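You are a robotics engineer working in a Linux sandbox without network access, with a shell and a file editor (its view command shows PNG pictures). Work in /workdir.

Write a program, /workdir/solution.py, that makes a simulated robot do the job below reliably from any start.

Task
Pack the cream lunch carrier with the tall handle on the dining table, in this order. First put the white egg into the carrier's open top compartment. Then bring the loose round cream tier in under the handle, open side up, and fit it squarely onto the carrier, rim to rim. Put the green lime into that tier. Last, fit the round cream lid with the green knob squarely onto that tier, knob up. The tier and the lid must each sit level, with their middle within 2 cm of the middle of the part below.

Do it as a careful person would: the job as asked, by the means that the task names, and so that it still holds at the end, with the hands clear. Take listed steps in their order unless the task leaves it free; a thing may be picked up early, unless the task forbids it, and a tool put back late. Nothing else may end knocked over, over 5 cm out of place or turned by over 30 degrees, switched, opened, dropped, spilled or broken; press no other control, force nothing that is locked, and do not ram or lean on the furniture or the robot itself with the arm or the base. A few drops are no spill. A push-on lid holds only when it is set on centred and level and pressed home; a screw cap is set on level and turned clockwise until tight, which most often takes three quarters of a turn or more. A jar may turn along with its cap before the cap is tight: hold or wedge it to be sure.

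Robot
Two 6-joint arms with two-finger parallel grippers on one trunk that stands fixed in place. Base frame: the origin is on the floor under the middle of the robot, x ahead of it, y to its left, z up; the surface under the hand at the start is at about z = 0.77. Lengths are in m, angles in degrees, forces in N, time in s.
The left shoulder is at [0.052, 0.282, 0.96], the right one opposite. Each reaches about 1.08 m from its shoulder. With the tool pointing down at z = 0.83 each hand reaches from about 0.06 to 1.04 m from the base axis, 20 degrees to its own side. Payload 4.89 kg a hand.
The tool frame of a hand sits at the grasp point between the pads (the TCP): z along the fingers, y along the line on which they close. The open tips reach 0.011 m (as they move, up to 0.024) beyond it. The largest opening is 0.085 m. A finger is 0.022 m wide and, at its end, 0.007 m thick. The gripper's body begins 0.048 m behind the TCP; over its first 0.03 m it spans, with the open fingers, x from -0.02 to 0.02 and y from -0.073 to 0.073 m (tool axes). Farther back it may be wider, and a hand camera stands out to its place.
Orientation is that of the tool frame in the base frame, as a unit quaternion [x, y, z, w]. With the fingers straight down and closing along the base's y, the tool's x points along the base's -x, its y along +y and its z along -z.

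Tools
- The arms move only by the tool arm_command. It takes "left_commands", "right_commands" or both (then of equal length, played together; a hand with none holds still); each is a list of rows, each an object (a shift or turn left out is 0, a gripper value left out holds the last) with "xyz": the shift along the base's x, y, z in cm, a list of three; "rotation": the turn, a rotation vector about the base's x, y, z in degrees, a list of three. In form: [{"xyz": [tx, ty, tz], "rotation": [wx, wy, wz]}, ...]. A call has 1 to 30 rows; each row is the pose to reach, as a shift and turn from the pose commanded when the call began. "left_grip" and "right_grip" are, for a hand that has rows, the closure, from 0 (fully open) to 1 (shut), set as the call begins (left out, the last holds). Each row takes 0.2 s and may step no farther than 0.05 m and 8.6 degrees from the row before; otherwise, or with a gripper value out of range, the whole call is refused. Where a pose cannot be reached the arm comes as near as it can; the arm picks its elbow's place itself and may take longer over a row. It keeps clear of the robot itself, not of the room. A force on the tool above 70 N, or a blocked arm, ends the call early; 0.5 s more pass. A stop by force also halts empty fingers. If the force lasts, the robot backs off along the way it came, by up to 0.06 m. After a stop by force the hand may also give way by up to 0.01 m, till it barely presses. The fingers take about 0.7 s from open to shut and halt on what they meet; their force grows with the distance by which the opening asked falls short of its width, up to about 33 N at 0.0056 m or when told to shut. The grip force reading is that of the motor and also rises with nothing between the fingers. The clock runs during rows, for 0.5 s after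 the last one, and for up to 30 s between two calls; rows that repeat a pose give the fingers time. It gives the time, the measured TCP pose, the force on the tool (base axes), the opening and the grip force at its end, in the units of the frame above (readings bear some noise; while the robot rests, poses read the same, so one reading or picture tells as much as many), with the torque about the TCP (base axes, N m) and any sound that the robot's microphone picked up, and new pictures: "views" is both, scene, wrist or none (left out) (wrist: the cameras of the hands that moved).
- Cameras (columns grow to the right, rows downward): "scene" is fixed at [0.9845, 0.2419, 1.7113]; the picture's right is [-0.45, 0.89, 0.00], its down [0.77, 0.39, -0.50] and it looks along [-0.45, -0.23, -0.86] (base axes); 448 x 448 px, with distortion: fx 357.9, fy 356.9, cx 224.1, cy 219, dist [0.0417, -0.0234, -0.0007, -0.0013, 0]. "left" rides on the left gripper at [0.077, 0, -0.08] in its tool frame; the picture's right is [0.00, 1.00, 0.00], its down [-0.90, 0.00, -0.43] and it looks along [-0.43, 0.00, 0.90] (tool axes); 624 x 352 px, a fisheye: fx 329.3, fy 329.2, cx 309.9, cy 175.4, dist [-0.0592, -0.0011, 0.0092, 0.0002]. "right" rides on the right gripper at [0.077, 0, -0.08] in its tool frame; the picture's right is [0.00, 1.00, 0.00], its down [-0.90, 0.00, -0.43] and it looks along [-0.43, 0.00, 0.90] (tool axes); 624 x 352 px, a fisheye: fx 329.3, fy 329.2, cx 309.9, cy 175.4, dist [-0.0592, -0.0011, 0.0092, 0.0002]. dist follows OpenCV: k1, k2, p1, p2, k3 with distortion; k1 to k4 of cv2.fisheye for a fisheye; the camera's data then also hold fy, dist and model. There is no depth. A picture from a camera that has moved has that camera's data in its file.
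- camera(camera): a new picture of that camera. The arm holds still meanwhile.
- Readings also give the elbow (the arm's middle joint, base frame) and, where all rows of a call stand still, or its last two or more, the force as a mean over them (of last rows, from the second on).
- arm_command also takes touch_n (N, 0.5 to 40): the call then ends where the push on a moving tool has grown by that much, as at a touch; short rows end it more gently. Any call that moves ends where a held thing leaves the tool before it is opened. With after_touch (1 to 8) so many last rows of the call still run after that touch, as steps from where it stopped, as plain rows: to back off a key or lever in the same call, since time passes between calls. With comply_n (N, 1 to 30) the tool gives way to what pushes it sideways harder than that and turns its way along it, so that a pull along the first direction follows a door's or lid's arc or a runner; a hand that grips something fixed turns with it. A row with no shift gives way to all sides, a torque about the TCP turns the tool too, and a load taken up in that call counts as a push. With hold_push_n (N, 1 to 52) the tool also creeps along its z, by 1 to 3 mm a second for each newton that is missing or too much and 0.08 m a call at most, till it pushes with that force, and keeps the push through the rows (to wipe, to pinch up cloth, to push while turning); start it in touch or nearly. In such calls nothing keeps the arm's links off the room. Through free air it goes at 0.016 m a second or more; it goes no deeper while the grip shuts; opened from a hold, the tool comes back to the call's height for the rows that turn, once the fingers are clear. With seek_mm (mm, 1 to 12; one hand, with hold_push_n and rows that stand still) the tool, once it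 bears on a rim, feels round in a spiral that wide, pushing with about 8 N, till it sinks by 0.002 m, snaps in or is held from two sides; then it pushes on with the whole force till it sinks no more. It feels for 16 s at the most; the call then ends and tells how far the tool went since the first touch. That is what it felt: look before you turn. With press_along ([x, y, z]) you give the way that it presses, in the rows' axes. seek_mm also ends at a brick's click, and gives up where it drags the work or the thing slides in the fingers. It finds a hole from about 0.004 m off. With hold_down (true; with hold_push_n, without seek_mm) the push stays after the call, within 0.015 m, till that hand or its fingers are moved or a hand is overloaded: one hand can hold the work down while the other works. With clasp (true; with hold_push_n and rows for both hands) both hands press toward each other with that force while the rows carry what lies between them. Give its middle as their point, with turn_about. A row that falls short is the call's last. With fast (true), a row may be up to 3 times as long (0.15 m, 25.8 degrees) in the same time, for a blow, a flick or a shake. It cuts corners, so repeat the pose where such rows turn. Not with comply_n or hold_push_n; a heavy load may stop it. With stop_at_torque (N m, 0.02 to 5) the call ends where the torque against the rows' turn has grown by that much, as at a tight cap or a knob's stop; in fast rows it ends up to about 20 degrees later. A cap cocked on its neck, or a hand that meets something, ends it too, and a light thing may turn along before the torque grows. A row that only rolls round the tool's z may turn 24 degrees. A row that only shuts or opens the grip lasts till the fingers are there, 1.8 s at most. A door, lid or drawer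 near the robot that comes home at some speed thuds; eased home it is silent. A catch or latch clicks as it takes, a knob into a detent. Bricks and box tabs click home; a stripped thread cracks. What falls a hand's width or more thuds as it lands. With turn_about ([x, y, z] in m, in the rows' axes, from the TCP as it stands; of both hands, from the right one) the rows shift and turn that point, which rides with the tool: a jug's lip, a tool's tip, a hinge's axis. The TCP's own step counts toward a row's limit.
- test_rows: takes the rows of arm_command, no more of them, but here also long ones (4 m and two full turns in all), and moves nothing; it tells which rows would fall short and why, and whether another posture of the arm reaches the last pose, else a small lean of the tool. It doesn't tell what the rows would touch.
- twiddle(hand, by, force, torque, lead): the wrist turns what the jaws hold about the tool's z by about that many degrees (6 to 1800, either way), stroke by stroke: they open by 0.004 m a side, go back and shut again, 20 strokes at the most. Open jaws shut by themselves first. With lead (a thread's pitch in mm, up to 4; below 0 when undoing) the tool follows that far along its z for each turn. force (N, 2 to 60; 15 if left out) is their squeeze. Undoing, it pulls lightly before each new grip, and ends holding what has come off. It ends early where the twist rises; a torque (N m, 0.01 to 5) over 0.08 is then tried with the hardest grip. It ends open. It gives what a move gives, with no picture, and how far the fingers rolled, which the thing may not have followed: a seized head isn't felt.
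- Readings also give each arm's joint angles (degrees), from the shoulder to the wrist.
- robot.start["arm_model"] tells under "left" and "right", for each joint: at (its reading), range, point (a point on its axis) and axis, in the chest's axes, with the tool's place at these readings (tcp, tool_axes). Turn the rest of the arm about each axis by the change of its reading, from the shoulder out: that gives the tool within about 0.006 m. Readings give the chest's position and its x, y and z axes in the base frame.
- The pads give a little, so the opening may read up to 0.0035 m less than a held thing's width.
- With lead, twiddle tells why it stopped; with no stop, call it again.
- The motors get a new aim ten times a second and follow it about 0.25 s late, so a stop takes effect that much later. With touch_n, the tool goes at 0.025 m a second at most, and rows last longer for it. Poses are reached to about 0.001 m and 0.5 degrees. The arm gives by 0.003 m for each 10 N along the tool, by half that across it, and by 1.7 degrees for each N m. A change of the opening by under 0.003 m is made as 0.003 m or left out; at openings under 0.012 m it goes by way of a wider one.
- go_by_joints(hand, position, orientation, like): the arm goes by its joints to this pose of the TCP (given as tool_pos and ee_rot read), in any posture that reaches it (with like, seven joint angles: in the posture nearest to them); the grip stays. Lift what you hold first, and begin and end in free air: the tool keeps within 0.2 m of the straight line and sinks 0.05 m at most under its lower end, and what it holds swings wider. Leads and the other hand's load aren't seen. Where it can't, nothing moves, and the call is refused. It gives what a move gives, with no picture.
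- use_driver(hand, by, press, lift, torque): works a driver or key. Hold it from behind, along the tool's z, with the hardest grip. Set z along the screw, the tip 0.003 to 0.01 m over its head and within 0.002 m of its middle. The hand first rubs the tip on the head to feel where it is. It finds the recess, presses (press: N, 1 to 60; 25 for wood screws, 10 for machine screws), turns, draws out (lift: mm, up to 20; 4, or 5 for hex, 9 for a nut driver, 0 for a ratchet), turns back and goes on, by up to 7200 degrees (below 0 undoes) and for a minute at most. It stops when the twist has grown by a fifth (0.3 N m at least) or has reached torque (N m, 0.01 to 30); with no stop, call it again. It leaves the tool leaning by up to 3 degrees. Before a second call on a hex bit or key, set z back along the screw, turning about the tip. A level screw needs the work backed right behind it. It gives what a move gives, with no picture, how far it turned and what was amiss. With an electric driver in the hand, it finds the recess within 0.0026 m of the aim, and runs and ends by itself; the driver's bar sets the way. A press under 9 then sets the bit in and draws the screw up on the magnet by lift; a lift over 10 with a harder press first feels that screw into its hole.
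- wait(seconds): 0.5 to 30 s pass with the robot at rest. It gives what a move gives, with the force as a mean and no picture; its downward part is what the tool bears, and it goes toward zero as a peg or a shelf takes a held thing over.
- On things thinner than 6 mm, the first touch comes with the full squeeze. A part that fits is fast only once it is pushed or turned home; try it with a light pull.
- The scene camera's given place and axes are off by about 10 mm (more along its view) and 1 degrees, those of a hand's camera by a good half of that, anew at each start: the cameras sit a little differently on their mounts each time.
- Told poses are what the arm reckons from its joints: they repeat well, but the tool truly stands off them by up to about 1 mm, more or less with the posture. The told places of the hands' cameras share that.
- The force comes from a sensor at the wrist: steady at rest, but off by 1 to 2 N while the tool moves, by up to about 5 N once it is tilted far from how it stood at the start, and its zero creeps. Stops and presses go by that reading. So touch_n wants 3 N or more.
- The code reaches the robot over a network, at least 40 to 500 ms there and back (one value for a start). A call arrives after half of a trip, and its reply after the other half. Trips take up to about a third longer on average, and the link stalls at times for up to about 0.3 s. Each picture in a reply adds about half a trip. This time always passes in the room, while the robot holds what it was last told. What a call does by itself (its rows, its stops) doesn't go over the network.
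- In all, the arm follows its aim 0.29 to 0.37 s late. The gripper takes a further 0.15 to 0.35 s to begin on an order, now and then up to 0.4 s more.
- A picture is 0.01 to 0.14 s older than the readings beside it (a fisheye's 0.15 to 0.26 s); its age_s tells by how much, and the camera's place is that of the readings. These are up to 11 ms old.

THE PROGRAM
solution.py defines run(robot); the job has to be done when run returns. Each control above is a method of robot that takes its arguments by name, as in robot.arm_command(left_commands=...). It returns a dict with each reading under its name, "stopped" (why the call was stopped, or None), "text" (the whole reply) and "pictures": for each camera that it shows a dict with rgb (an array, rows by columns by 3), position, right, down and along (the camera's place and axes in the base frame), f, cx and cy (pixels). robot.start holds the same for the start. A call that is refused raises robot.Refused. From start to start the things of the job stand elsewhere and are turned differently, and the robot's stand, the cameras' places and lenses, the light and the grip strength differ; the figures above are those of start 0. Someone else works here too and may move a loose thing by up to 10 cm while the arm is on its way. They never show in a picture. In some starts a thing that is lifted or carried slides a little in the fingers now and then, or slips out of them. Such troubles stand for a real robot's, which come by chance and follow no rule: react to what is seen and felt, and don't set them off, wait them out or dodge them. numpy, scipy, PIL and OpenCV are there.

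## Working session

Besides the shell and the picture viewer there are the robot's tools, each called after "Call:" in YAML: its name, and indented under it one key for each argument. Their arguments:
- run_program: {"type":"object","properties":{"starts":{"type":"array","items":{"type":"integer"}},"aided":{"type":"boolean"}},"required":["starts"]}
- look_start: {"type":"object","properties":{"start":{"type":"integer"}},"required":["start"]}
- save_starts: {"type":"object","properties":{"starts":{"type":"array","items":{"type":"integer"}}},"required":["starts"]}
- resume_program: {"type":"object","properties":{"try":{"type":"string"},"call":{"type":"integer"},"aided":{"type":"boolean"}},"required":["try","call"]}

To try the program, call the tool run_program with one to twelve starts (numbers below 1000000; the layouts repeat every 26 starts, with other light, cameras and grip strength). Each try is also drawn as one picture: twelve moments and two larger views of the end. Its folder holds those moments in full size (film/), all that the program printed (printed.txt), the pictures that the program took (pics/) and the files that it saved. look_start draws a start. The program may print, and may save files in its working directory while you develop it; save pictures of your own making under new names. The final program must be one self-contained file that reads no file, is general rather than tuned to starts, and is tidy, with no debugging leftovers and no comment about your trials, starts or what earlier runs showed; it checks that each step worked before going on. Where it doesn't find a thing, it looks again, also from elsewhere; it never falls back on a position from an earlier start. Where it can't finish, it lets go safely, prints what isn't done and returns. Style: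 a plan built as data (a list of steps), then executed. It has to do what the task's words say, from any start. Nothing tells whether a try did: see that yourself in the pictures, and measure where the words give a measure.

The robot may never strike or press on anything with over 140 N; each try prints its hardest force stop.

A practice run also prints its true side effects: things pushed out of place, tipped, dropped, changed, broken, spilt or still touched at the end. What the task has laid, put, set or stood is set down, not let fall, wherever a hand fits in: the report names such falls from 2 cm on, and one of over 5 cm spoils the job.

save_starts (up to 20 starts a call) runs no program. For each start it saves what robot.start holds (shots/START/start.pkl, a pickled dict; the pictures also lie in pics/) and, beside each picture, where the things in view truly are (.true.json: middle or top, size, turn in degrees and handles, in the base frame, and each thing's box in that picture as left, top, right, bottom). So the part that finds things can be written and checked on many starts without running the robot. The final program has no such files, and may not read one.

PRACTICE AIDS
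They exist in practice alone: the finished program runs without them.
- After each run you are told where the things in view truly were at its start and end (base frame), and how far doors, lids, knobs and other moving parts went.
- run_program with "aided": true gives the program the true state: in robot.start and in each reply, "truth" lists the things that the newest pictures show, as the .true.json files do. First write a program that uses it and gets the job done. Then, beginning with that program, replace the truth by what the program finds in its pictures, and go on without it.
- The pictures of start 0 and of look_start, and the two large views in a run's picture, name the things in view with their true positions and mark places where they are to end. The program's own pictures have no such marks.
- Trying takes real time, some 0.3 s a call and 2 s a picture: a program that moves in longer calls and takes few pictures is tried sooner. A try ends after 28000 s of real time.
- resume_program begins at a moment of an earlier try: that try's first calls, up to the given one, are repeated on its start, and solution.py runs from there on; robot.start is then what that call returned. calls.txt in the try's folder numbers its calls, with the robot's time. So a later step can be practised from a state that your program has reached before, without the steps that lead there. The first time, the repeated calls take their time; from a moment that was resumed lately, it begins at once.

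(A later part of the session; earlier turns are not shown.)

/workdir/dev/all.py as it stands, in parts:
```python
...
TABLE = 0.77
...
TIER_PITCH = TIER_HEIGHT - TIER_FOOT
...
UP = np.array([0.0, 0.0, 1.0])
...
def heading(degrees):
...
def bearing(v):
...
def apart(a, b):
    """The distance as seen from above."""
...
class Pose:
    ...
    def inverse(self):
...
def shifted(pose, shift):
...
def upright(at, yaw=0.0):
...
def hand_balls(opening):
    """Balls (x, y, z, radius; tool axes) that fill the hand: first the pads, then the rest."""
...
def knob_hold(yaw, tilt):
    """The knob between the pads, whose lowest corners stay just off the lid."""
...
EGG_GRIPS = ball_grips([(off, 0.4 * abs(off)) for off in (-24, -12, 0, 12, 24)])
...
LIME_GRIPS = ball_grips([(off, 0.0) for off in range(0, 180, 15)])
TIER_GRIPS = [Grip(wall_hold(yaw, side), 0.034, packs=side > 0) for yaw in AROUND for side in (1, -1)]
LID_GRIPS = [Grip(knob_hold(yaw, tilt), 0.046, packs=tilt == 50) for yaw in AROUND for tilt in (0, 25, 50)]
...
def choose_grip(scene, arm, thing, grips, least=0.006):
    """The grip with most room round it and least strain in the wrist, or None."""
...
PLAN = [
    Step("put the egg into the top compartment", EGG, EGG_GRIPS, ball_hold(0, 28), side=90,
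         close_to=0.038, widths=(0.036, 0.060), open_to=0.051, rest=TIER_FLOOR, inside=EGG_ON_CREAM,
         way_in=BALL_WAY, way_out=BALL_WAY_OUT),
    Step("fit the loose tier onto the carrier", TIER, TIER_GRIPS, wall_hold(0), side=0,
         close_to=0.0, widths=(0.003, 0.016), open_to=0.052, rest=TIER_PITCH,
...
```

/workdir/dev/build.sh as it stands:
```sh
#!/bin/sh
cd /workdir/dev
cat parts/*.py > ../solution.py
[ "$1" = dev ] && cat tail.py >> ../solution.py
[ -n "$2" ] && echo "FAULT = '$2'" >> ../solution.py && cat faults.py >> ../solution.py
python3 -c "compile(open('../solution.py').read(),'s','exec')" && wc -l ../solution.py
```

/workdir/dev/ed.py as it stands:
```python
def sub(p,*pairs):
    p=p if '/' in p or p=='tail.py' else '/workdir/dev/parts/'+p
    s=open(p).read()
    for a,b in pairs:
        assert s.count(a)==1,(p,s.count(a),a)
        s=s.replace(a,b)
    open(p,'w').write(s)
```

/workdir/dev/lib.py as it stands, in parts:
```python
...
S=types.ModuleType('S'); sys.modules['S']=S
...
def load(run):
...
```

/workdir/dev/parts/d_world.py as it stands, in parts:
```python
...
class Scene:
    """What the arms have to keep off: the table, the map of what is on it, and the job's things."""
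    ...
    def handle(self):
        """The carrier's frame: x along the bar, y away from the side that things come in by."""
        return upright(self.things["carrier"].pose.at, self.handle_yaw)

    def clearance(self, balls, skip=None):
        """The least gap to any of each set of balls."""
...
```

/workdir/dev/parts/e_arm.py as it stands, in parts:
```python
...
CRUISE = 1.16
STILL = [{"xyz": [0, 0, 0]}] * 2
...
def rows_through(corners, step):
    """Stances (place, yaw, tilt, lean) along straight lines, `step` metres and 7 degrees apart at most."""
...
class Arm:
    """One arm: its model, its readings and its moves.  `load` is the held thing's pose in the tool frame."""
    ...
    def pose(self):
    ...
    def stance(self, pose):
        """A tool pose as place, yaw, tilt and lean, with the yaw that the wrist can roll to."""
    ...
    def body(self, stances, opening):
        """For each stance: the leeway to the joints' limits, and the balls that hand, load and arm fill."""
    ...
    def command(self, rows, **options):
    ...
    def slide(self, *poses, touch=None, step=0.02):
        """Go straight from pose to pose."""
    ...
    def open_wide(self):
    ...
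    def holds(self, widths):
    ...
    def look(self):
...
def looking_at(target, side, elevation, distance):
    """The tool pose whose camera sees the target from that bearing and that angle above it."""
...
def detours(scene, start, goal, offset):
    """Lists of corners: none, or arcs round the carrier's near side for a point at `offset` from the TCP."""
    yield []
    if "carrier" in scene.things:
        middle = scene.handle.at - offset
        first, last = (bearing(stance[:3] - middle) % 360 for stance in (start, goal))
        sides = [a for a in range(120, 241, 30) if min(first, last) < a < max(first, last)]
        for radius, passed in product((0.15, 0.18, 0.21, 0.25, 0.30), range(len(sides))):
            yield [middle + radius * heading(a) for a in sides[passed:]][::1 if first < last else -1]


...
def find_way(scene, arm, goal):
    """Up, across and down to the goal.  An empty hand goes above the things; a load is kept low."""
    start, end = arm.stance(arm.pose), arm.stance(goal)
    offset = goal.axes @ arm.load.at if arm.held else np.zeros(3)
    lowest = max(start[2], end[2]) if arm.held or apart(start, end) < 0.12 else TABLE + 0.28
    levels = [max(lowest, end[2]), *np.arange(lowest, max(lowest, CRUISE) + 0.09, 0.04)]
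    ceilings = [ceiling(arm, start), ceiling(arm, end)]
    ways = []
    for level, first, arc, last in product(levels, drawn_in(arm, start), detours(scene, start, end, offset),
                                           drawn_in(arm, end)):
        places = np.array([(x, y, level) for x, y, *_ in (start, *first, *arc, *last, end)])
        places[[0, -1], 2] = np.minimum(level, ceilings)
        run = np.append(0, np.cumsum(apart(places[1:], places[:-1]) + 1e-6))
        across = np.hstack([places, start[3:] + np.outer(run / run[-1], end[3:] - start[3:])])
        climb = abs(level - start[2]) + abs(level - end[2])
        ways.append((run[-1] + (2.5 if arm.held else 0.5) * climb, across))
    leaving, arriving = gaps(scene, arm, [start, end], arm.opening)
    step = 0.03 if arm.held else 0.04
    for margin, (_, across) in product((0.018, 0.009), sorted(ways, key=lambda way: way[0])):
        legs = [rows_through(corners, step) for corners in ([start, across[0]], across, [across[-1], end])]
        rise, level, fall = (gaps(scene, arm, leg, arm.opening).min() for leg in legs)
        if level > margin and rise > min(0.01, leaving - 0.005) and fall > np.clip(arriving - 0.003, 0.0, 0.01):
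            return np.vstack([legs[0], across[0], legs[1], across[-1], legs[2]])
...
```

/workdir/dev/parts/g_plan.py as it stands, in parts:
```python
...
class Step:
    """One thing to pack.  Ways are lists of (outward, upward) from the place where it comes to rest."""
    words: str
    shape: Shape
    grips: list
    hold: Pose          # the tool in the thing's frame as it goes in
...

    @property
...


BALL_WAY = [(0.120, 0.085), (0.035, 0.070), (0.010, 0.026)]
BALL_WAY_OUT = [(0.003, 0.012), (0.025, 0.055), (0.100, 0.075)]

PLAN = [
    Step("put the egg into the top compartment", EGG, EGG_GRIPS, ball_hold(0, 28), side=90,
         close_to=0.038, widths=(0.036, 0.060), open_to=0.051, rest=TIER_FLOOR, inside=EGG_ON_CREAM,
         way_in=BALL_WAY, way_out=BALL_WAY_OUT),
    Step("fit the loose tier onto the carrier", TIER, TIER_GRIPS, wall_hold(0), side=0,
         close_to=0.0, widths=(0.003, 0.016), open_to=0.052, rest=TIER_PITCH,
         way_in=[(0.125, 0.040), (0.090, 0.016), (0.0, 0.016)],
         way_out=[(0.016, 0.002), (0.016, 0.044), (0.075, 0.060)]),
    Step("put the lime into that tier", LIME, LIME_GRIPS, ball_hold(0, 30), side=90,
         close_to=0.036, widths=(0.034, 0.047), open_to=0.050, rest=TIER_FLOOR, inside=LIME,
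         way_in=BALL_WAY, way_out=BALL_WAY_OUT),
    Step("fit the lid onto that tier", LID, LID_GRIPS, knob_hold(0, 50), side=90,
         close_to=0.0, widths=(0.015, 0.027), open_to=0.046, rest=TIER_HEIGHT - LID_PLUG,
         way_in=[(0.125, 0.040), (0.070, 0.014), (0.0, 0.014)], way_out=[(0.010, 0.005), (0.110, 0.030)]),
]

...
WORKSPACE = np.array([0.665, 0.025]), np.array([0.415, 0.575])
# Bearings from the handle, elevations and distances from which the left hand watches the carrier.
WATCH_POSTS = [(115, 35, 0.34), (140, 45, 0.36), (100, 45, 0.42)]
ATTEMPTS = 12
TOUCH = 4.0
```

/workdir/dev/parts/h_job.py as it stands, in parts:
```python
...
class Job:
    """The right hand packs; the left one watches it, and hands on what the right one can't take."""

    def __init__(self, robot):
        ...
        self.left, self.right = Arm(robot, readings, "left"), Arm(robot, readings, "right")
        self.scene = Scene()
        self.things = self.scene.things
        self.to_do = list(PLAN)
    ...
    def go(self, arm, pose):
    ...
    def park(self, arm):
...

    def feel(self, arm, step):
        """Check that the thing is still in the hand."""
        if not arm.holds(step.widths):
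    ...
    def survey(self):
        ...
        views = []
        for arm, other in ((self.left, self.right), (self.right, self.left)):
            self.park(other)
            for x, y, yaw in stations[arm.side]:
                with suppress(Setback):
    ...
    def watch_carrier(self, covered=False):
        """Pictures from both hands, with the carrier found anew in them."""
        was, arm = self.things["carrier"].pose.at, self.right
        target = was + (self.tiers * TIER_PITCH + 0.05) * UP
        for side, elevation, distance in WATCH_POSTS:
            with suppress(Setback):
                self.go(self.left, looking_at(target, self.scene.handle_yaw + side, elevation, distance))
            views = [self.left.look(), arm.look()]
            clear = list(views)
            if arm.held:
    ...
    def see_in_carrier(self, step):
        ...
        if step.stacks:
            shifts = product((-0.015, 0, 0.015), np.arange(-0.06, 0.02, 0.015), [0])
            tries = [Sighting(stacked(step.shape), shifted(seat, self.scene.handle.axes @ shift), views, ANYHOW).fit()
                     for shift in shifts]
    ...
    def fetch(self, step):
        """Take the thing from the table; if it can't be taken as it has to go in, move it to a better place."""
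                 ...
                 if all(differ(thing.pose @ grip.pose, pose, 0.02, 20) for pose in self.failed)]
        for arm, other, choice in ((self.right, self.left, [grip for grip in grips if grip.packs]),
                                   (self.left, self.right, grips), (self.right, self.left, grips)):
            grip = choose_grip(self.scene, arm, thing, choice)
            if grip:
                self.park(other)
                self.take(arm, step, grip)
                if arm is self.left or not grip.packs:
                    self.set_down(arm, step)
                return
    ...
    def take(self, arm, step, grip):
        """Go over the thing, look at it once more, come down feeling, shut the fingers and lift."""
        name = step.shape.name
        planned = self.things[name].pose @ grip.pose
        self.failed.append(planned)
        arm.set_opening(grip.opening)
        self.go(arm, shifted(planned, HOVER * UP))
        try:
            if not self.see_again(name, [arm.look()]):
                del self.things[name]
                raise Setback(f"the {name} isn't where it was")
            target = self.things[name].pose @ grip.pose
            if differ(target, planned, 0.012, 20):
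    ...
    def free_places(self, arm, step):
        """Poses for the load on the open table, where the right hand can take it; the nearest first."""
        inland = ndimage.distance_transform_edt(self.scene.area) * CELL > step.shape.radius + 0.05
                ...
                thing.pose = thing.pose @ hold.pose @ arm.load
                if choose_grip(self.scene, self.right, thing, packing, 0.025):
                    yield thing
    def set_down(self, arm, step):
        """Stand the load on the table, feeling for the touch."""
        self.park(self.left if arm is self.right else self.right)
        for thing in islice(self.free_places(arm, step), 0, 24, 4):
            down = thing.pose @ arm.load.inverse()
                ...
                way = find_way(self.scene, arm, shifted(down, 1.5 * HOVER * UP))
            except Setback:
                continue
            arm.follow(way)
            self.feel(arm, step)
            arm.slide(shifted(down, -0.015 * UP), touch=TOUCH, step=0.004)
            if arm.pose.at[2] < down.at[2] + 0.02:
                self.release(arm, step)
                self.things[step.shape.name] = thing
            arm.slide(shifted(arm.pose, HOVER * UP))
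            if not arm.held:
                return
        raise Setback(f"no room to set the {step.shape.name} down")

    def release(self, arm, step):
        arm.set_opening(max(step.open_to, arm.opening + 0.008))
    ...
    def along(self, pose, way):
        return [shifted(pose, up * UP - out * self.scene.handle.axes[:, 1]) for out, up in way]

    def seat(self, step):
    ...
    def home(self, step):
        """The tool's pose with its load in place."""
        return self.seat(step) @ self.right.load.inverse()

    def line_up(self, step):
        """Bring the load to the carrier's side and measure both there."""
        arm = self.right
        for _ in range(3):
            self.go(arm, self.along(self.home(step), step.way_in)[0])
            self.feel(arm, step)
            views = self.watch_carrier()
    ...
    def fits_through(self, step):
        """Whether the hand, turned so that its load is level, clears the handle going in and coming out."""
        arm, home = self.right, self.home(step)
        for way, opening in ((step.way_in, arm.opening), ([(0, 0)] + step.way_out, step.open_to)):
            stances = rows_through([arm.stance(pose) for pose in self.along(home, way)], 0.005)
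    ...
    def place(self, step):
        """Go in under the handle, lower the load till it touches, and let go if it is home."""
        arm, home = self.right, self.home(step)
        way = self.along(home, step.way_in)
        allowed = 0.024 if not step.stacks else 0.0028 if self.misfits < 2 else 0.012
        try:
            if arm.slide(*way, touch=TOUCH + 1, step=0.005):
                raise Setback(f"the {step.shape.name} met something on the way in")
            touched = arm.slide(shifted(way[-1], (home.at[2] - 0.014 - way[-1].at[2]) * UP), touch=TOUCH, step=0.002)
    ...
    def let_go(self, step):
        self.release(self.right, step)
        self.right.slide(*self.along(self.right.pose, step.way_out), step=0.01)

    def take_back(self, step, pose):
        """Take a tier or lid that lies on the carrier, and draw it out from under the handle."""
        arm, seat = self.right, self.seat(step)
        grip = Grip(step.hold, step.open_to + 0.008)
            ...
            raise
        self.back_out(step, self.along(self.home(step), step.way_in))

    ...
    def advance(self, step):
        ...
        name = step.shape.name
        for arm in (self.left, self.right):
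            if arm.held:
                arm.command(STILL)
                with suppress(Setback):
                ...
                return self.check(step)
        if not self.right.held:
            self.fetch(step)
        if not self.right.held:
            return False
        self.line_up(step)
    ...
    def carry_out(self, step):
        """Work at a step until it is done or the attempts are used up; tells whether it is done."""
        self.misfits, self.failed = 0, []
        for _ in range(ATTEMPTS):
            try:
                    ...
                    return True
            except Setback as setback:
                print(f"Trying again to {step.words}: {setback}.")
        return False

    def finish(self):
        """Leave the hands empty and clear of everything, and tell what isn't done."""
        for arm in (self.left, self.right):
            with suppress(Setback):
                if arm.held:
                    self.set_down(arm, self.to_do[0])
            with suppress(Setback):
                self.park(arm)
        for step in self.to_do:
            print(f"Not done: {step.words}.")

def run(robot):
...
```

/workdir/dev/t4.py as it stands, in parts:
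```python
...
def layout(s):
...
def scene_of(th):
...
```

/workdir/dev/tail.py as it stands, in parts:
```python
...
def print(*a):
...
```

```bash
cd /workdir/dev && cp -r parts parts_v1 && cat > e30.py <<'E'
from ed import sub
sub('g_plan.py',
('''    """One thing to pack.  Ways are lists of (outward, upward) from the place where it comes to rest."""
    words: str
    shape: Shape
''','''    """One thing to pack.  Ways are lists of shifts, in the handle's axes, from the place where it comes to rest."""
    words: str
    shape: Shape
    hand: str
'''),
('''BALL_WAY = [(0.120, 0.085), (0.035, 0.070), (0.010, 0.026)]
BALL_WAY_OUT = [(0.003, 0.012), (0.025, 0.055), (0.100, 0.075)]
''','''BALL_WAY = [(0, -0.120, 0.085), (0, -0.050, 0.073), (0, -0.035, 0.070), (0, -0.010, 0.026)]
BALL_WAY_OUT = [(0, -0.003, 0.012), (0, -0.025, 0.055), (0, -0.100, 0.075)]
'''),
('EGG, EGG_GRIPS,','EGG, "right", EGG_GRIPS,'),
('TIER, TIER_GRIPS,','TIER, "right", TIER_GRIPS,'),
('LIME, LIME_GRIPS,','LIME, "right", LIME_GRIPS,'),
('''         way_in=[(0.125, 0.040), (0.090, 0.016), (0.0, 0.016)],
         way_out=[(0.016, 0.002), (0.016, 0.044), (0.075, 0.060)]),
''','''         way_in=[(0, -0.125, 0.040), (0, -0.060, 0.026), (0, -0.040, 0.016), (0, 0, 0.016)],
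         way_out=[(0, -0.016, 0.002), (0, -0.016, 0.044), (0, -0.075, 0.060)]),
'''),
('LID, LID_GRIPS, knob_hold(0, 50), side=90,','LID, "left", LID_GRIPS, knob_hold(0, 50), side=-70,'),
('''         way_in=[(0.125, 0.040), (0.070, 0.014), (0.0, 0.014)], way_out=[(0.010, 0.005), (0.110, 0.030)]),
''','''         way_in=[(-0.070, 0.170, 0.036), (-0.005, 0.055, 0.024), (0, 0.035, 0.016), (0, 0, 0.016)],
         way_out=[(-0.003, 0.010, 0.005), (-0.038, 0.103, 0.030)]),
'''),
('''from which the left hand watches the carrier.
WATCH_POSTS = [(115, 35, 0.34), (140, 45, 0.36), (100, 45, 0.42)]
''','''from which each hand watches the carrier.
WATCH_POSTS = {"left": [(115, 35, 0.34), (140, 45, 0.36), (100, 45, 0.42)],
               "right": [(-100, 40, 0.32), (-130, 45, 0.36), (-90, 50, 0.38)]}
'''))
sub('d_world.py',('x along the bar, y away from the side that things come in by.','x along the bar and away from the robot, y to the left.'))
sub('e_arm.py',
('''    """Lists of corners: none, or arcs round the carrier's near side for a point at `offset` from the TCP."""
    yield []
''','''    """Lists of corners: none, one to either side, or arcs round the carrier for a point at `offset` from the TCP."""
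    yield []
    for aside in (-0.15, -0.10, -0.05, 0.05, 0.10, 0.15):
        yield [(start[:3] + goal[:3]) / 2 + aside * heading(bearing(goal - start) + 90)]
'''),
('''    lowest = max(start[2], end[2]) if arm.held or apart(start, end) < 0.12 else TABLE + 0.28
    levels = [max(lowest, end[2]), *np.arange(lowest, max(lowest, CRUISE) + 0.09, 0.04)]
''','''    low, high = sorted((start[2], end[2]))
    lowest = low if arm.held else high if apart(start, end) < 0.12 else TABLE + 0.28
    levels = [max(lowest, high), *np.arange(lowest, max(lowest, CRUISE) + 0.09, 0.04)]
'''),
('''        ways.append((run[-1] + (2.5 if arm.held else 0.5) * climb, across))
''','''        ways.append((run[-1] + (2.5 * climb + 0.3 * level if arm.held else 0.5 * climb), across))
'''))
sub('h_job.py',
('''    """The right hand packs; the left one watches it, and hands on what the right one can't take."""''',
 '''    """In each step one hand packs; the other one watches it, and hands on what the first can't take."""'''),
('''        self.scene = Scene()
''','''        self.packer = self.right
        self.scene = Scene()
'''),
('''    def feel(self, arm, step):
''','''    def other(self, arm):
        return self.left if arm is self.right else self.right

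    def take_post(self, arm, post):
        """Point the hand's camera at the carrier."""
        side, elevation, distance = post
        target = self.things["carrier"].pose.at + (self.tiers * TIER_PITCH + 0.05) * UP
        self.go(arm, looking_at(target, self.scene.handle_yaw + side, elevation, distance))

    def make_room(self, arm):
        """Get the other hand out of this one's way.  The right one can wait beside the carrier."""
        if arm is self.right:
            self.park(self.left)
        else:
            self.take_post(self.right, WATCH_POSTS["right"][0])

    def feel(self, arm, step):
'''),
('''        for arm, other in ((self.left, self.right), (self.right, self.left)):
            self.park(other)
''','''        for arm in (self.left, self.right):
            self.park(self.other(arm))
'''),
('''        was, arm = self.things["carrier"].pose.at, self.right
        target = was + (self.tiers * TIER_PITCH + 0.05) * UP
        for side, elevation, distance in WATCH_POSTS:
            with suppress(Setback):
                self.go(self.left, looking_at(target, self.scene.handle_yaw + side, elevation, distance))
            views = [self.left.look(), arm.look()]
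''','''        was, arm = self.things["carrier"].pose.at, self.left if self.left.held else self.right
        watcher = self.other(arm)
        for post in WATCH_POSTS[watcher.side]:
            with suppress(Setback):
                self.take_post(watcher, post)
                watcher.open_wide()
            views = [watcher.look(), arm.look()]
'''),
('''            shifts = product((-0.015, 0, 0.015), np.arange(-0.06, 0.02, 0.015), [0])
''','''            shifts = product((-0.015, 0, 0.015), self.packer.inward * np.arange(-0.06, 0.02, 0.015), [0])
'''),
('''        for arm, other, choice in ((self.right, self.left, [grip for grip in grips if grip.packs]),
                                   (self.left, self.right, grips), (self.right, self.left, grips)):
            grip = choose_grip(self.scene, arm, thing, choice)
            if grip:
                self.park(other)
                self.take(arm, step, grip)
                if arm is self.left or not grip.packs:
''','''        for arm, choice in ((self.packer, [grip for grip in grips if grip.packs]),
                            (self.other(self.packer), grips), (self.packer, grips)):
            grip = choose_grip(self.scene, arm, thing, choice)
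            if grip:
                self.make_room(arm)
                self.take(arm, step, grip)
                if arm is not self.packer or not grip.packs:
'''),
('where the right hand can take it;','where the packing hand can take it;'),
('choose_grip(self.scene, self.right, thing, packing, 0.025)','choose_grip(self.scene, self.packer, thing, packing, 0.025)'),
('''        self.park(self.left if arm is self.right else self.right)
''','''        self.make_room(arm)
'''),
('''        return [shifted(pose, up * UP - out * self.scene.handle.axes[:, 1]) for out, up in way]
''','''        return [shifted(pose, self.scene.handle.axes @ shift) for shift in way]
'''),
('self.seat(step) @ self.right.load.inverse()','self.seat(step) @ self.packer.load.inverse()'),
('''        arm = self.right
        for _ in range(3):''','''        arm = self.packer
        for _ in range(3):'''),
('''        arm, home = self.right, self.home(step)
        for way, opening in ((step.way_in, arm.opening), ([(0, 0)] + step.way_out, step.open_to)):''',
'''        arm, home = self.packer, self.home(step)
        for way, opening in ((step.way_in, arm.opening), ([(0, 0, 0)] + step.way_out, step.open_to)):'''),
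('''        """Go in under the handle, lower the load till it touches, and let go if it is home."""
        arm, home = self.right, self.home(step)
''','''        """Bring the load over the rim, feel the way in under the handle and down, and let go if it is home."""
        arm, home = self.packer, self.home(step)
'''),
('''            if arm.slide(*way, touch=TOUCH + 1, step=0.005):
''','''            arm.slide(*way[:2])
            if arm.slide(*way[2:], touch=TOUCH + 1, step=0.005):
'''),
('''        arm = self.right
        if arm.holds(step.widths):
            behind = [pose for pose in way if (arm.pose.at - pose.at) @ self.scene.handle.axes[:, 1] > -0.003]
''','''        arm = self.packer
        if arm.holds(step.widths):
            inward = arm.inward * self.scene.handle.axes[:, 1]
            behind = [pose for pose in way if (arm.pose.at - pose.at) @ inward > -0.003]
'''),
('''        self.release(self.right, step)
        self.right.slide(*self.along(self.right.pose, step.way_out), step=0.01)
''','''        self.release(self.packer, step)
        self.packer.slide(*self.along(self.packer.pose, step.way_out), step=0.01)
'''),
('arm, seat = self.right, self.seat(step)','arm, seat = self.packer, self.seat(step)'),
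('''        name = step.shape.name
        for arm in (self.left, self.right):
            if arm.held:
                arm.command(STILL)
                with suppress(Setback):
                    self.feel(arm, step)
        if self.left.held:
            self.set_down(self.left, step)
        if not self.right.held and name not in self.things:
''','''        name, helper = step.shape.name, self.other(self.packer)
        for arm in (self.packer, helper):
            if arm.held:
                arm.command(STILL)
                with suppress(Setback):
                    self.feel(arm, step)
        if helper.held:
            self.set_down(helper, step)
        if not self.packer.held and name not in self.things:
'''),
('''        if not self.right.held:
            self.fetch(step)
        if not self.right.held:
''','''        if not self.packer.held:
            self.fetch(step)
        if not self.packer.held:
'''),
('''        self.misfits, self.failed = 0, []
''','''        self.packer = self.left if step.hand == "left" else self.right
        self.misfits, self.failed = 0, []
'''))
E
python3 e30.py && grep -n "self.right" parts/h_job.py && cat > t19.py <<'E'
from t4 import *
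d,th=layout(0); sc=scene_of(th); c=sc.things['carrier'].pose.at
for k in list(sc.things):
    if k!='carrier': del sc.things[k]
def al(p,way): return [S.shifted(p,np.array(w)) for w in way]
def gap(R,poses,w):
    st=S.rows_through([R.stance(p) for p in poses],0.002); b=R.body(st,w)[1][:,S.PAD_BALLS:]
    return round(1000*sc.clearance(b,'carrier').min(),1)
for st,tiers,w in zip(S.PLAN,(1,1,2,2),(0.042,0.006,0.040,0.0235)):
    R=S.Arm(None,d,st.hand)
    seat=S.upright(c+(tiers*S.TIER_PITCH-S.TIER_FOOT+st.rest)*S.UP,st.side); home=seat@st.hold
    for name,sh in (('nominal',(0,0,0)),('y+5',(0,0.005*R.inward,0)),('z+9',(0,0,0.009)),('z+18',(0,0,0.018)),('x-10',(-0.01,0,0))):
        h=S.shifted(home,np.array(sh)); print(st.shape.name,name,'first',gap(R,al(h,st.way_in[:2]),w),'in',gap(R,al(h,st.way_in)+[h],w),'out',gap(R,[h]+al(h,st.way_out),st.open_to),end=' | ')
    print()
E
python3 t19.py; (python3 dry.py 0 0 1 2 3 4 5 6 7 8 9 10 11 12 > /tmp/d0.txt 2>&1 & python3 dry.py 0 13 14 15 16 17 18 19 20 21 22 23 24 25 > /tmp/d1.txt 2>&1; wait); cat /tmp/d0.txt /tmp/d1.txt; nproc
```

```text
13:        self.left, self.right = Arm(robot, readings, "left"), Arm(robot, readings, "right")
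14:        self.packer = self.right
33:        return self.left if arm is self.right else self.right
43:        if arm is self.right:
46:            self.take_post(self.right, WATCH_POSTS["right"][0])
62:            adjust(self.records, reach, (self.left.mount, self.right.mount))
69:            for arm in (self.right, self.left):
72:        for arm in (self.left, self.right):
139:        was, arm = self.things["carrier"].pose.at, self.left if self.left.held else self.right
167:        self.right.open_wide()
168:        self.go(self.right, looking_at(self.top.at + (step.rest + 0.02) * UP, self.scene.handle_yaw - 90,
400:        self.packer = self.left if step.hand == "left" else self.right
415:        for arm in (self.left, self.right):
egg nominal first 50.1 in 34.1 out 31.2 | egg y+5 first 50.1 in 31.8 out 29.5 | egg z+9 first 49.5 in 33.5 out 31.2 | egg z+18 first 49.0 in 30.2 out 29.5 | egg x-10 first 48.8 in 25.5 out 21.9 | 
tier nominal first 48.6 in 17.9 out 18.8 | tier y+5 first 48.6 in 15.1 out 13.8 | tier z+9 first 48.3 in 11.6 out 18.8 | tier z+18 first 48.2 in 7.4 out 12.2 | tier x-10 first 48.1 in 17.9 out 18.8 | 
lime nominal first 48.2 in 22.4 out 22.4 | lime y+5 first 44.9 in 17.5 out 17.5 | lime z+9 first 47.3 in 20.9 out 21.1 | lime z+18 first 46.3 in 20.5 out 21.0 | lime x-10 first 48.0 in 22.4 out 22.4 | 
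lid nominal first 52.4 in 5.4 out 15.6 | lid y+5 first 48.6 in 1.7 out 11.8 | lid z+9 first 51.2 in 1.8 out 8.2 | lid z+18 first 50.3 in -1.9 out 2.7 | lid x-10 first 50.9 in 5.4 out 15.6 | 
0 tie[0.41 0.36] lid[0.76 0.22] OK 1005 1 []
1 tie[0.49 0.27] lid[0.89 0.19] OK 990 1 []
2 tie[0.4  0.32] lid[0.82 0.2 ] OK 1000 1 []
3 tie[0.36 0.22] lid[0.82 0.2 ] OK 1017 1 []
4 tie[0.42 0.36] lid[0.73 0.3 ] OK 1007 2 []
5 tie[0.43 0.41] lid[0.83 0.2 ] OK 996 1 []
6 tie[0.42 0.25] lid[0.75 0.22] OK 994 1 []
7 tie[0.48 0.35] lid[0.73 0.23] OK 1000 1 []
8 tie[0.44 0.24] lid[0.76 0.15] OK 981 1 []
9 tie[0.66 0.2 ] lid[0.87 0.05] OK 988 1 []
10 tie[0.39 0.26] lid[0.7  0.19] OK 991 1 []
11 tie[0.42 0.3 ] lid[0.83 0.17] OK 1146 1 ['relay egg by left to [ 0.68 -0.05]']
12 tie[0.57 0.18] lid[0.82 0.27] OK 1008 1 []
13 tie[0.55 0.33] lid[0.8  0.24] OK 1002 1 []
14 tie[0.39 0.41] lid[0.74 0.34] OK 999 1 []
15 tie[0.42 0.22] lid[0.78 0.27] OK 999 1 []
16 tie[0.42 0.28] lid[0.68 0.12] OK 998 1 []
17 tie[0.37 0.3 ] lid[0.73 0.25] OK 999 1 []
18 tie[0.47 0.34] lid[0.79 0.12] OK 994 1 []
19 tie[0.42 0.19] lid[0.69 0.18] OK 998 1 []
20 tie[0.53 0.29] lid[0.81 0.26] OK 970 1 []
21 tie[0.55 0.38] lid[0.88 0.25] OK 1016 2 []
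22 tie[0.37 0.35] lid[0.64 0.02] OK 981 1 []
23 tie[0.47 0.39] lid[0.77 0.13] OK 998 1 []
24 tie[0.52 0.27] lid[0.79 0.13] OK 992 1 []
25 tie[0.46 0.21] lid[0.82 0.27] OK 1022 1 []
2
```

```bash
cd /workdir/dev && cat > t23.py <<'E'
from t4 import *
d,th=layout(8); sc=scene_of(th); c=sc.things['carrier'].pose.at
for k in list(sc.things):
    if k!='carrier': del sc.things[k]
R=S.Arm(None,d,'left'); st=S.PLAN[3]
def al(p,way): return [S.shifted(p,np.array(w)) for w in way]
def gap(poses,w):
    s=S.rows_through([R.stance(p) for p in poses],0.002); l,b=R.body(s,w); b=b[:,S.PAD_BALLS:]
    g=sc.clearance(b[:,:,None],'carrier'); return round(1000*g.min(),1),int(np.unravel_index(g.argmin(),g.shape)[1]),round(1000*l.min())
for tilt in (50,55,60):
  for side in (-90,-85,-80,-70):
    seat=S.upright(c+(2*S.TIER_PITCH-S.TIER_FOOT+st.rest)*S.UP,side); home=seat@S.knob_hold(0,tilt)
    print(tilt,side,[gap(al(S.shifted(home,np.array([0,0,dz])),[(0,0.035,0.014),(0,0,0.014)]),0.0235) for dz in (0,0.005,0.009)], 'out',gap([home]+al(home,st.way_out),0.046),
      'cam-lid',round(1000*(S.knob_hold(0,tilt)(S.hand_balls(0.046)[-2,:3])[2]-0.025),1))
print(S.hand_balls(0.0235)[S.PAD_BALLS:].round(3)[:8])
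E
python3 t23.py
```

```text
50 -90 [(np.float64(12.9), 1, 12), (np.float64(10.8), 1, 11), (np.float64(9.8), 1, 10)] out (np.float64(22.8), 1, 16) cam-lid 26.9
50 -85 [(np.float64(11.5), 1, 22), (np.float64(9.2), 1, 21), (np.float64(8.1), 1, 21)] out (np.float64(20.9), 1, 26) cam-lid 26.9
50 -80 [(np.float64(9.9), 1, 31), (np.float64(7.4), 1, 30), (np.float64(6.2), 1, 30)] out (np.float64(19.0), 1, 35) cam-lid 26.9
50 -70 [(np.float64(6.7), 1, 46), (np.float64(3.7), 1, 45), (np.float64(2.2), 1, 44)] out (np.float64(15.6), 1, 49) cam-lid 26.9
55 -90 [(np.float64(16.9), 1, 21), (np.float64(14.7), 1, 20), (np.float64(13.3), 0, 19)] out (np.float64(26.9), 1, 24) cam-lid 15.1
55 -85 [(np.float64(15.4), 1, 31), (np.float64(13.1), 1, 31), (np.float64(11.8), 1, 30)] out (np.float64(25.0), 1, 34) cam-lid 15.1
55 -80 [(np.float64(13.8), 1, 41), (np.float64(11.3), 1, 40), (np.float64(10.0), 1, 39)] out (np.float64(23.0), 1, 44) cam-lid 15.1
55 -70 [(np.float64(10.4), 1, 56), (np.float64(7.5), 1, 55), (np.float64(5.9), 1, 54)] out (np.float64(19.2), 1, 59) cam-lid 15.1
60 -90 [(np.float64(21.0), 1, 27), (np.float64(18.7), 1, 27), (np.float64(16.2), 0, 26)] out (np.float64(22.2), 27, 30) cam-lid 3.2
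60 -85 [(np.float64(19.6), 1, 38), (np.float64(17.1), 1, 37), (np.float64(15.0), 0, 37)] out (np.float64(25.9), 27, 40) cam-lid 3.2
60 -80 [(np.float64(17.9), 1, 47), (np.float64(15.4), 1, 46), (np.float64(13.8), 1, 46)] out (np.float64(27.2), 1, 50) cam-lid 3.2
60 -70 [(np.float64(14.4), 1, 63), (np.float64(11.5), 1, 62), (np.float64(9.7), 1, 62)] out (np.float64(23.2), 1, 66) cam-lid 3.2
[[-0.006 -0.018 -0.01   0.007]
 [-0.011 -0.019 -0.023  0.008]
 [-0.008 -0.017 -0.042  0.012]
 [-0.006 -0.037 -0.027  0.008]
 [-0.006 -0.043 -0.043  0.008]
 [-0.006 -0.05  -0.059  0.008]
 [-0.006 -0.057 -0.075  0.008]
 [ 0.006 -0.018 -0.01   0.007]]
```

```bash
cd /workdir/dev && cat > e31.py <<'E'
from ed import sub
sub('g_plan.py',('side=-70,','side=-85,'),
('(0, 0.035, 0.016), (0, 0, 0.016)],','(0, 0.040, 0.014), (0, 0, 0.014)],'),
('[(-0.003, 0.010, 0.005), (-0.038, 0.103, 0.030)]','[(-0.001, 0.010, 0.005), (-0.015, 0.110, 0.030)]'))
sub('h_job.py',
('''        except Setback:
            self.back_out(step, way)
            raise
        self.let_go(step)

    def back_out(self, step, way):
        arm = self.packer
        if arm.holds(step.widths):
            inward = arm.inward * self.scene.handle.axes[:, 1]
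            behind = [pose for pose in way if (arm.pose.at - pose.at) @ inward > -0.003]
            arm.slide(*reversed(behind or way[:1]), step=0.008)
        else:
            self.let_go(step)
''','''        except Setback as setback:
            arm.command(STILL)
            if arm.holds(step.widths):
                self.back_out(way)
                raise
            print(f"The {step.shape.name} slipped over the carrier: {setback}.")
        self.let_go(step)

    def back_out(self, way):
        arm = self.packer
        inward = arm.inward * self.scene.handle.axes[:, 1]
        behind = [pose for pose in way if (arm.pose.at - pose.at) @ inward > -0.003]
        arm.slide(*reversed(behind or way[:1]), step=0.008)
'''),
('self.back_out(step, self.along(self.home(step), step.way_in))','self.back_out(self.along(self.home(step), step.way_in))'))
E
python3 e31.py; python3 t19.py | tail -1; for sd in 0 1 2; do (python3 dry.py $sd 0 1 2 3 4 5 6 7 8 9 10 11 12 > /tmp/d0.txt 2>&1 & python3 dry.py $sd 13 14 15 16 17 18 19 20 21 22 23 24 25 > /tmp/d1.txt 2>&1; wait); cat /tmp/d0.txt /tmp/d1.txt | grep -v "OK.*\[\]$"; echo; done
```

```text
lid nominal first 47.6 in 11.5 out 20.9 | lid y+5 first 47.7 in 7.4 out 17.7 | lid z+9 first 52.0 in 8.1 out 15.0 | lid z+18 first 53.6 in 3.8 out 11.1 | lid x-10 first 54.1 in 11.5 out 20.9 | 
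11 tie[0.42 0.3 ] lid[0.83 0.17] OK 1148 1 ['relay egg by left to [ 0.68 -0.05]']

18 tie[0.49 0.41] lid[0.73 0.16] OK 1162 1 ['relay egg by left to [ 0.68 -0.09]']

5 tie[0.48 0.46] lid[0.78 0.16] OK 1083 1 ['relay tier by left to [0.48 0.39]']
6 tie[0.49 0.3 ] lid[0.84 0.19] OK 1160 1 ['relay egg by left to [ 0.68 -0.09]']
22 tie[0.42 0.38] lid[0.64 0.1 ] OK 1152 1 ['relay egg by left to [ 0.68 -0.09]']
23 tie[0.44 0.34] lid[0.72 0.09] OK 1145 1 ['relay egg by left to [ 0.64 -0.13]']
```

```bash
cd /workdir/dev && ./build.sh dev
```

```text
1398 ../solution.py
```

Call:
run_program:
  starts: [214,27,34,35,37,44,47,69]
  aided: true

```text
start 214: the program ran to its end; ended at 278 s after 116 calls; force stops 0; side effects: none; picture: runs/013_start214/film.png
truly, at the start (base frame, m): duck egg middle [0.666, -0.134, 0.79], turned -178.0 degrees; lunch carrier tier top [0.71, -0.27, 0.829], turned 180.0 degrees; lunch carrier tier middle [0.419, 0.246, 0.799], turned -116.0 degrees; lunch carrier tier middle [0.71, -0.27, 0.848], turned 180.0 degrees; lime middle [0.539, 0.022, 0.789], turned -115.0 degrees; lunch carrier tier top [0.419, 0.246, 0.78], turned -116.0 degrees; lunch carrier lid middle [0.749, 0.218, 0.792], turned -161.0 degrees; lunch carrier middle [0.71, -0.27, 0.903], turned 180.0 degrees; peanuts jar lid middle [0.38, 0.05, 0.854], turned 180.0 degrees; knotted rice cake bag middle [0.79, 0.54, 0.826], turned -160.0 degrees; toothpick pot lid middle [0.385, 0.52, 0.857], turned 180.0 degrees; peanuts jar middle [0.38, 0.05, 0.814], turned 180.0 degrees; ice flask lid middle [0.875, -0.08, 0.943], turned 180.0 degrees
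truly, at the end (base frame, m): lunch carrier tier middle [0.712, -0.269, 0.902], turned -158.0 degrees; lunch carrier tier middle [0.71, -0.27, 0.848], turned -180.0 degrees; lunch carrier lid middle [0.711, -0.269, 0.949], turned 121.0 degrees; toothpick pot lid middle [0.385, 0.52, 0.857], turned 180.0 degrees; toothpick pot middle [0.385, 0.52, 0.808], turned 180.0 degrees; knotted prawn cracker bag middle [0.525, 0.63, 0.812], turned -160.0 degrees

start 27: the program ran to its end; ended at 290 s after 115 calls; force stops 0; side effects: none; picture: runs/013_start27/film.png
truly, at the start (base frame, m): duck egg middle [0.753, -0.072, 0.79], turned 174.0 degrees; lunch carrier tier top [0.76, -0.22, 0.829], turned 180.0 degrees; lunch carrier tier middle [0.486, 0.269, 0.799], turned -24.0 degrees; lunch carrier tier middle [0.76, -0.22, 0.848], turned 180.0 degrees; lime middle [0.432, 0.002, 0.789], turned -136.0 degrees; lunch carrier tier top [0.486, 0.269, 0.78], turned -24.0 degrees; lunch carrier lid middle [0.888, 0.187, 0.792], turned -176.0 degrees; peanuts jar lid middle [0.43, 0.1, 0.854], turned 180.0 degrees; peanuts jar middle [0.43, 0.1, 0.814], turned 180.0 degrees; lunch carrier middle [0.76, -0.22, 0.903], turned 180.0 degrees; ice flask lid middle [0.925, -0.03, 0.943], turned 180.0 degrees
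truly, at the end (base frame, m): lunch carrier tier middle [0.761, -0.22, 0.902], turned -72.0 degrees; lunch carrier tier middle [0.76, -0.22, 0.848], turned 180.0 degrees; lunch carrier lid middle [0.761, -0.22, 0.949], turned 100.0 degrees; toothpick pot middle [0.435, 0.57, 0.808], turned 180.0 degrees

start 34: the program ran to its end; ended at 298 s after 114 calls; force stops 0; side effects: none; picture: runs/013_start34/film.png
truly, at the start (base frame, m): duck egg middle [0.575, -0.134, 0.79], turned -140.0 degrees; lunch carrier tier top [0.76, -0.32, 0.829], turned 180.0 degrees; lunch carrier tier middle [0.439, 0.241, 0.799], turned -39.0 degrees; lunch carrier tier middle [0.76, -0.32, 0.848], turned 180.0 degrees; lime middle [0.441, -0.289, 0.789], turned 49.0 degrees; lunch carrier tier top [0.439, 0.241, 0.78], turned -39.0 degrees; lunch carrier lid middle [0.763, 0.149, 0.792], turned -173.0 degrees; peanuts jar lid middle [0.43, 0.0, 0.854], turned 180.0 degrees; peanuts jar middle [0.43, 0.0, 0.814], turned 180.0 degrees; lunch carrier middle [0.76, -0.32, 0.903], turned 180.0 degrees; toothpick pot lid middle [0.435, 0.47, 0.857], turned 180.0 degrees; ice flask lid middle [0.925, -0.13, 0.943], turned 180.0 degrees
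truly, at the end (base frame, m): lunch carrier tier middle [0.76, -0.319, 0.902], turned -77.0 degrees; lunch carrier tier middle [0.76, -0.32, 0.848], turned 180.0 degrees; lunch carrier lid middle [0.759, -0.32, 0.949], turned 100.0 degrees; toothpick pot lid middle [0.435, 0.47, 0.857], turned 180.0 degrees; toothpick pot middle [0.435, 0.47, 0.808], turned 180.0 degrees

start 35: the program ran to its end; ended at 300 s after 113 calls; force stops 0; side effects: none; picture: runs/013_start35/film.png
truly, at the start (base frame, m): duck egg middle [0.644, -0.1, 0.79], turned 32.0 degrees; lunch carrier tier top [0.76, -0.32, 0.829], turned -180.0 degrees; lunch carrier tier middle [0.664, 0.196, 0.799], turned -141.0 degrees; lunch carrier tier middle [0.76, -0.32, 0.848], turned -180.0 degrees; lime middle [0.484, -0.288, 0.789], turned -68.0 degrees; lunch carrier tier top [0.664, 0.196, 0.78], turned -141.0 degrees; lunch carrier lid middle [0.874, 0.046, 0.792], turned 86.0 degrees; lunch carrier middle [0.76, -0.32, 0.903], turned 180.0 degrees; peanuts jar lid middle [0.43, 0.0, 0.854], turned 180.0 degrees; peanuts jar middle [0.43, 0.0, 0.814], turned -180.0 degrees; ice flask lid middle [0.925, -0.13, 0.943], turned -180.0 degrees; toothpick pot lid middle [0.435, 0.47, 0.857], turned -180.0 degrees; ice flask middle [0.925, -0.134, 0.845], turned -180.0 degrees
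truly, at the end (base frame, m): lunch carrier tier middle [0.759, -0.32, 0.902], turned 180.0 degrees; lunch carrier tier middle [0.76, -0.32, 0.848], turned -180.0 degrees; lunch carrier lid middle [0.758, -0.32, 0.949], turned 15.0 degrees; toothpick pot lid middle [0.435, 0.47, 0.857], turned -180.0 degrees; toothpick pot middle [0.435, 0.47, 0.808], turned -180.0 degrees

start 37: the program ran to its end; ended at 311 s after 118 calls; force stops 0; side effects: none; picture: runs/013_start37/film.png
truly, at the start (base frame, m): duck egg middle [0.737, -0.053, 0.79], turned 63.0 degrees; lunch carrier tier top [0.71, -0.22, 0.829], turned 180.0 degrees; lunch carrier tier middle [0.419, 0.298, 0.799], turned 33.0 degrees; lunch carrier tier middle [0.71, -0.22, 0.848], turned 180.0 degrees; lime middle [0.491, -0.029, 0.789], turned 58.0 degrees; lunch carrier tier top [0.419, 0.298, 0.78], turned 33.0 degrees; lunch carrier lid middle [0.831, 0.169, 0.792], turned -147.0 degrees; lunch carrier middle [0.71, -0.22, 0.903], turned 180.0 degrees; ice flask lid middle [0.875, -0.03, 0.943], turned 180.0 degrees; ice flask middle [0.875, -0.035, 0.845], turned 180.0 degrees; toothpick pot lid middle [0.385, 0.57, 0.857], turned 180.0 degrees; knotted rice cake bag middle [0.79, 0.59, 0.826], turned -160.0 degrees; peanuts jar lid middle [0.38, 0.1, 0.854], turned 180.0 degrees; toothpick pot middle [0.385, 0.57, 0.808], turned 180.0 degrees
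truly, at the end (base frame, m): lunch carrier tier middle [0.709, -0.219, 0.902], turned -7.0 degrees; lunch carrier tier middle [0.71, -0.22, 0.848], turned 180.0 degrees; lunch carrier lid middle [0.708, -0.22, 0.949], turned 127.0 degrees; toothpick pot lid middle [0.385, 0.57, 0.857], turned 180.0 degrees; toothpick pot middle [0.385, 0.57, 0.808], turned 180.0 degrees

start 44: the program ran to its end; ended at 320 s after 118 calls; force stops 0; side effects: none; picture: runs/013_start44/film.png
truly, at the start (base frame, m): duck egg middle [0.647, -0.114, 0.79], turned -153.0 degrees; lunch carrier tier top [0.71, -0.27, 0.829], turned 180.0 degrees; lunch carrier tier middle [0.472, 0.341, 0.799], turned -125.0 degrees; lunch carrier tier middle [0.71, -0.27, 0.848], turned 180.0 degrees; lime middle [0.486, -0.071, 0.789], turned -2.0 degrees; lunch carrier tier top [0.472, 0.341, 0.78], turned -125.0 degrees; lunch carrier lid middle [0.79, 0.125, 0.792], turned 152.0 degrees; peanuts jar lid middle [0.38, 0.05, 0.854], turned 180.0 degrees; lunch carrier middle [0.71, -0.27, 0.903], turned 180.0 degrees; peanuts jar middle [0.38, 0.05, 0.814], turned 180.0 degrees; toothpick pot lid middle [0.385, 0.52, 0.857], turned 180.0 degrees; ice flask lid middle [0.875, -0.08, 0.943], turned 180.0 degrees; toothpick pot middle [0.385, 0.52, 0.808], turned 180.0 degrees
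truly, at the end (base frame, m): lunch carrier tier middle [0.709, -0.27, 0.902], turned -151.0 degrees; lunch carrier tier middle [0.71, -0.27, 0.848], turned 180.0 degrees; lunch carrier lid middle [0.709, -0.27, 0.949], turned 33.0 degrees; toothpick pot lid middle [0.385, 0.52, 0.857], turned 180.0 degrees; toothpick pot middle [0.385, 0.52, 0.808], turned 180.0 degrees; knotted prawn cracker bag middle [0.525, 0.63, 0.812], turned -160.0 degrees

start 47: the program ran to its end; ended at 286 s after 117 calls; force stops 0; side effects: none; picture: runs/013_start47/film.png
truly, at the start (base frame, m): duck egg middle [0.737, 0.078, 0.79], turned -129.0 degrees; lunch carrier tier top [0.76, -0.27, 0.829], turned 180.0 degrees; lunch carrier tier middle [0.547, 0.379, 0.799], turned 167.0 degrees; lunch carrier tier middle [0.76, -0.27, 0.848], turned 180.0 degrees; lime middle [0.683, -0.08, 0.789], turned -99.0 degrees; lunch carrier tier top [0.547, 0.379, 0.78], turned 167.0 degrees; lunch carrier lid middle [0.88, 0.247, 0.792], turned 66.0 degrees; toothpick pot lid middle [0.435, 0.52, 0.857], turned 180.0 degrees; peanuts jar lid middle [0.43, 0.05, 0.854], turned 180.0 degrees; toothpick pot middle [0.435, 0.52, 0.808], turned 180.0 degrees; peanuts jar middle [0.43, 0.05, 0.814], turned 180.0 degrees; lunch carrier middle [0.76, -0.27, 0.903], turned 180.0 degrees; knotted prawn cracker bag middle [0.575, 0.63, 0.812], turned -160.0 degrees; ice flask lid middle [0.925, -0.08, 0.943], turned 180.0 degrees
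truly, at the end (base frame, m): lunch carrier tier middle [0.759, -0.27, 0.902], turned -165.0 degrees; lunch carrier tier middle [0.76, -0.27, 0.848], turned 180.0 degrees; lunch carrier lid middle [0.759, -0.271, 0.949], turned -22.0 degrees; toothpick pot lid middle [0.435, 0.52, 0.857], turned 180.0 degrees; toothpick pot middle [0.435, 0.52, 0.808], turned 180.0 degrees

start 69: the program ran to its end; ended at 314 s after 120 calls; force stops 0; side effects: none; picture: runs/013_start69/film.png
truly, at the start (base frame, m): duck egg middle [0.539, 0.242, 0.79], turned 162.0 degrees; lunch carrier tier top [0.71, -0.22, 0.829], turned 180.0 degrees; lunch carrier tier middle [0.371, 0.303, 0.799], turned -28.0 degrees; lunch carrier tier middle [0.71, -0.22, 0.848], turned 180.0 degrees; lime middle [0.534, -0.229, 0.789], turned -119.0 degrees; lunch carrier tier top [0.371, 0.303, 0.78], turned -28.0 degrees; lunch carrier lid middle [0.732, 0.252, 0.792], turned 16.0 degrees; lunch carrier middle [0.71, -0.22, 0.903], turned 180.0 degrees; peanuts jar lid middle [0.38, 0.1, 0.854], turned 180.0 degrees; ice flask lid middle [0.875, -0.03, 0.943], turned 180.0 degrees; peanuts jar middle [0.38, 0.1, 0.814], turned 180.0 degrees; ice flask middle [0.875, -0.035, 0.845], turned 180.0 degrees
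truly, at the end (base frame, m): lunch carrier tier middle [0.709, -0.22, 0.902], turned -109.0 degrees; lunch carrier tier middle [0.71, -0.22, 0.848], turned 180.0 degrees; lunch carrier lid middle [0.709, -0.22, 0.949], turned -76.0 degrees; toothpick pot lid middle [0.385, 0.57, 0.857], turned 180.0 degrees; toothpick pot middle [0.385, 0.57, 0.808], turned 180.0 degrees
Trying again to fit the loose tier onto the carrier: the tier has moved.
```

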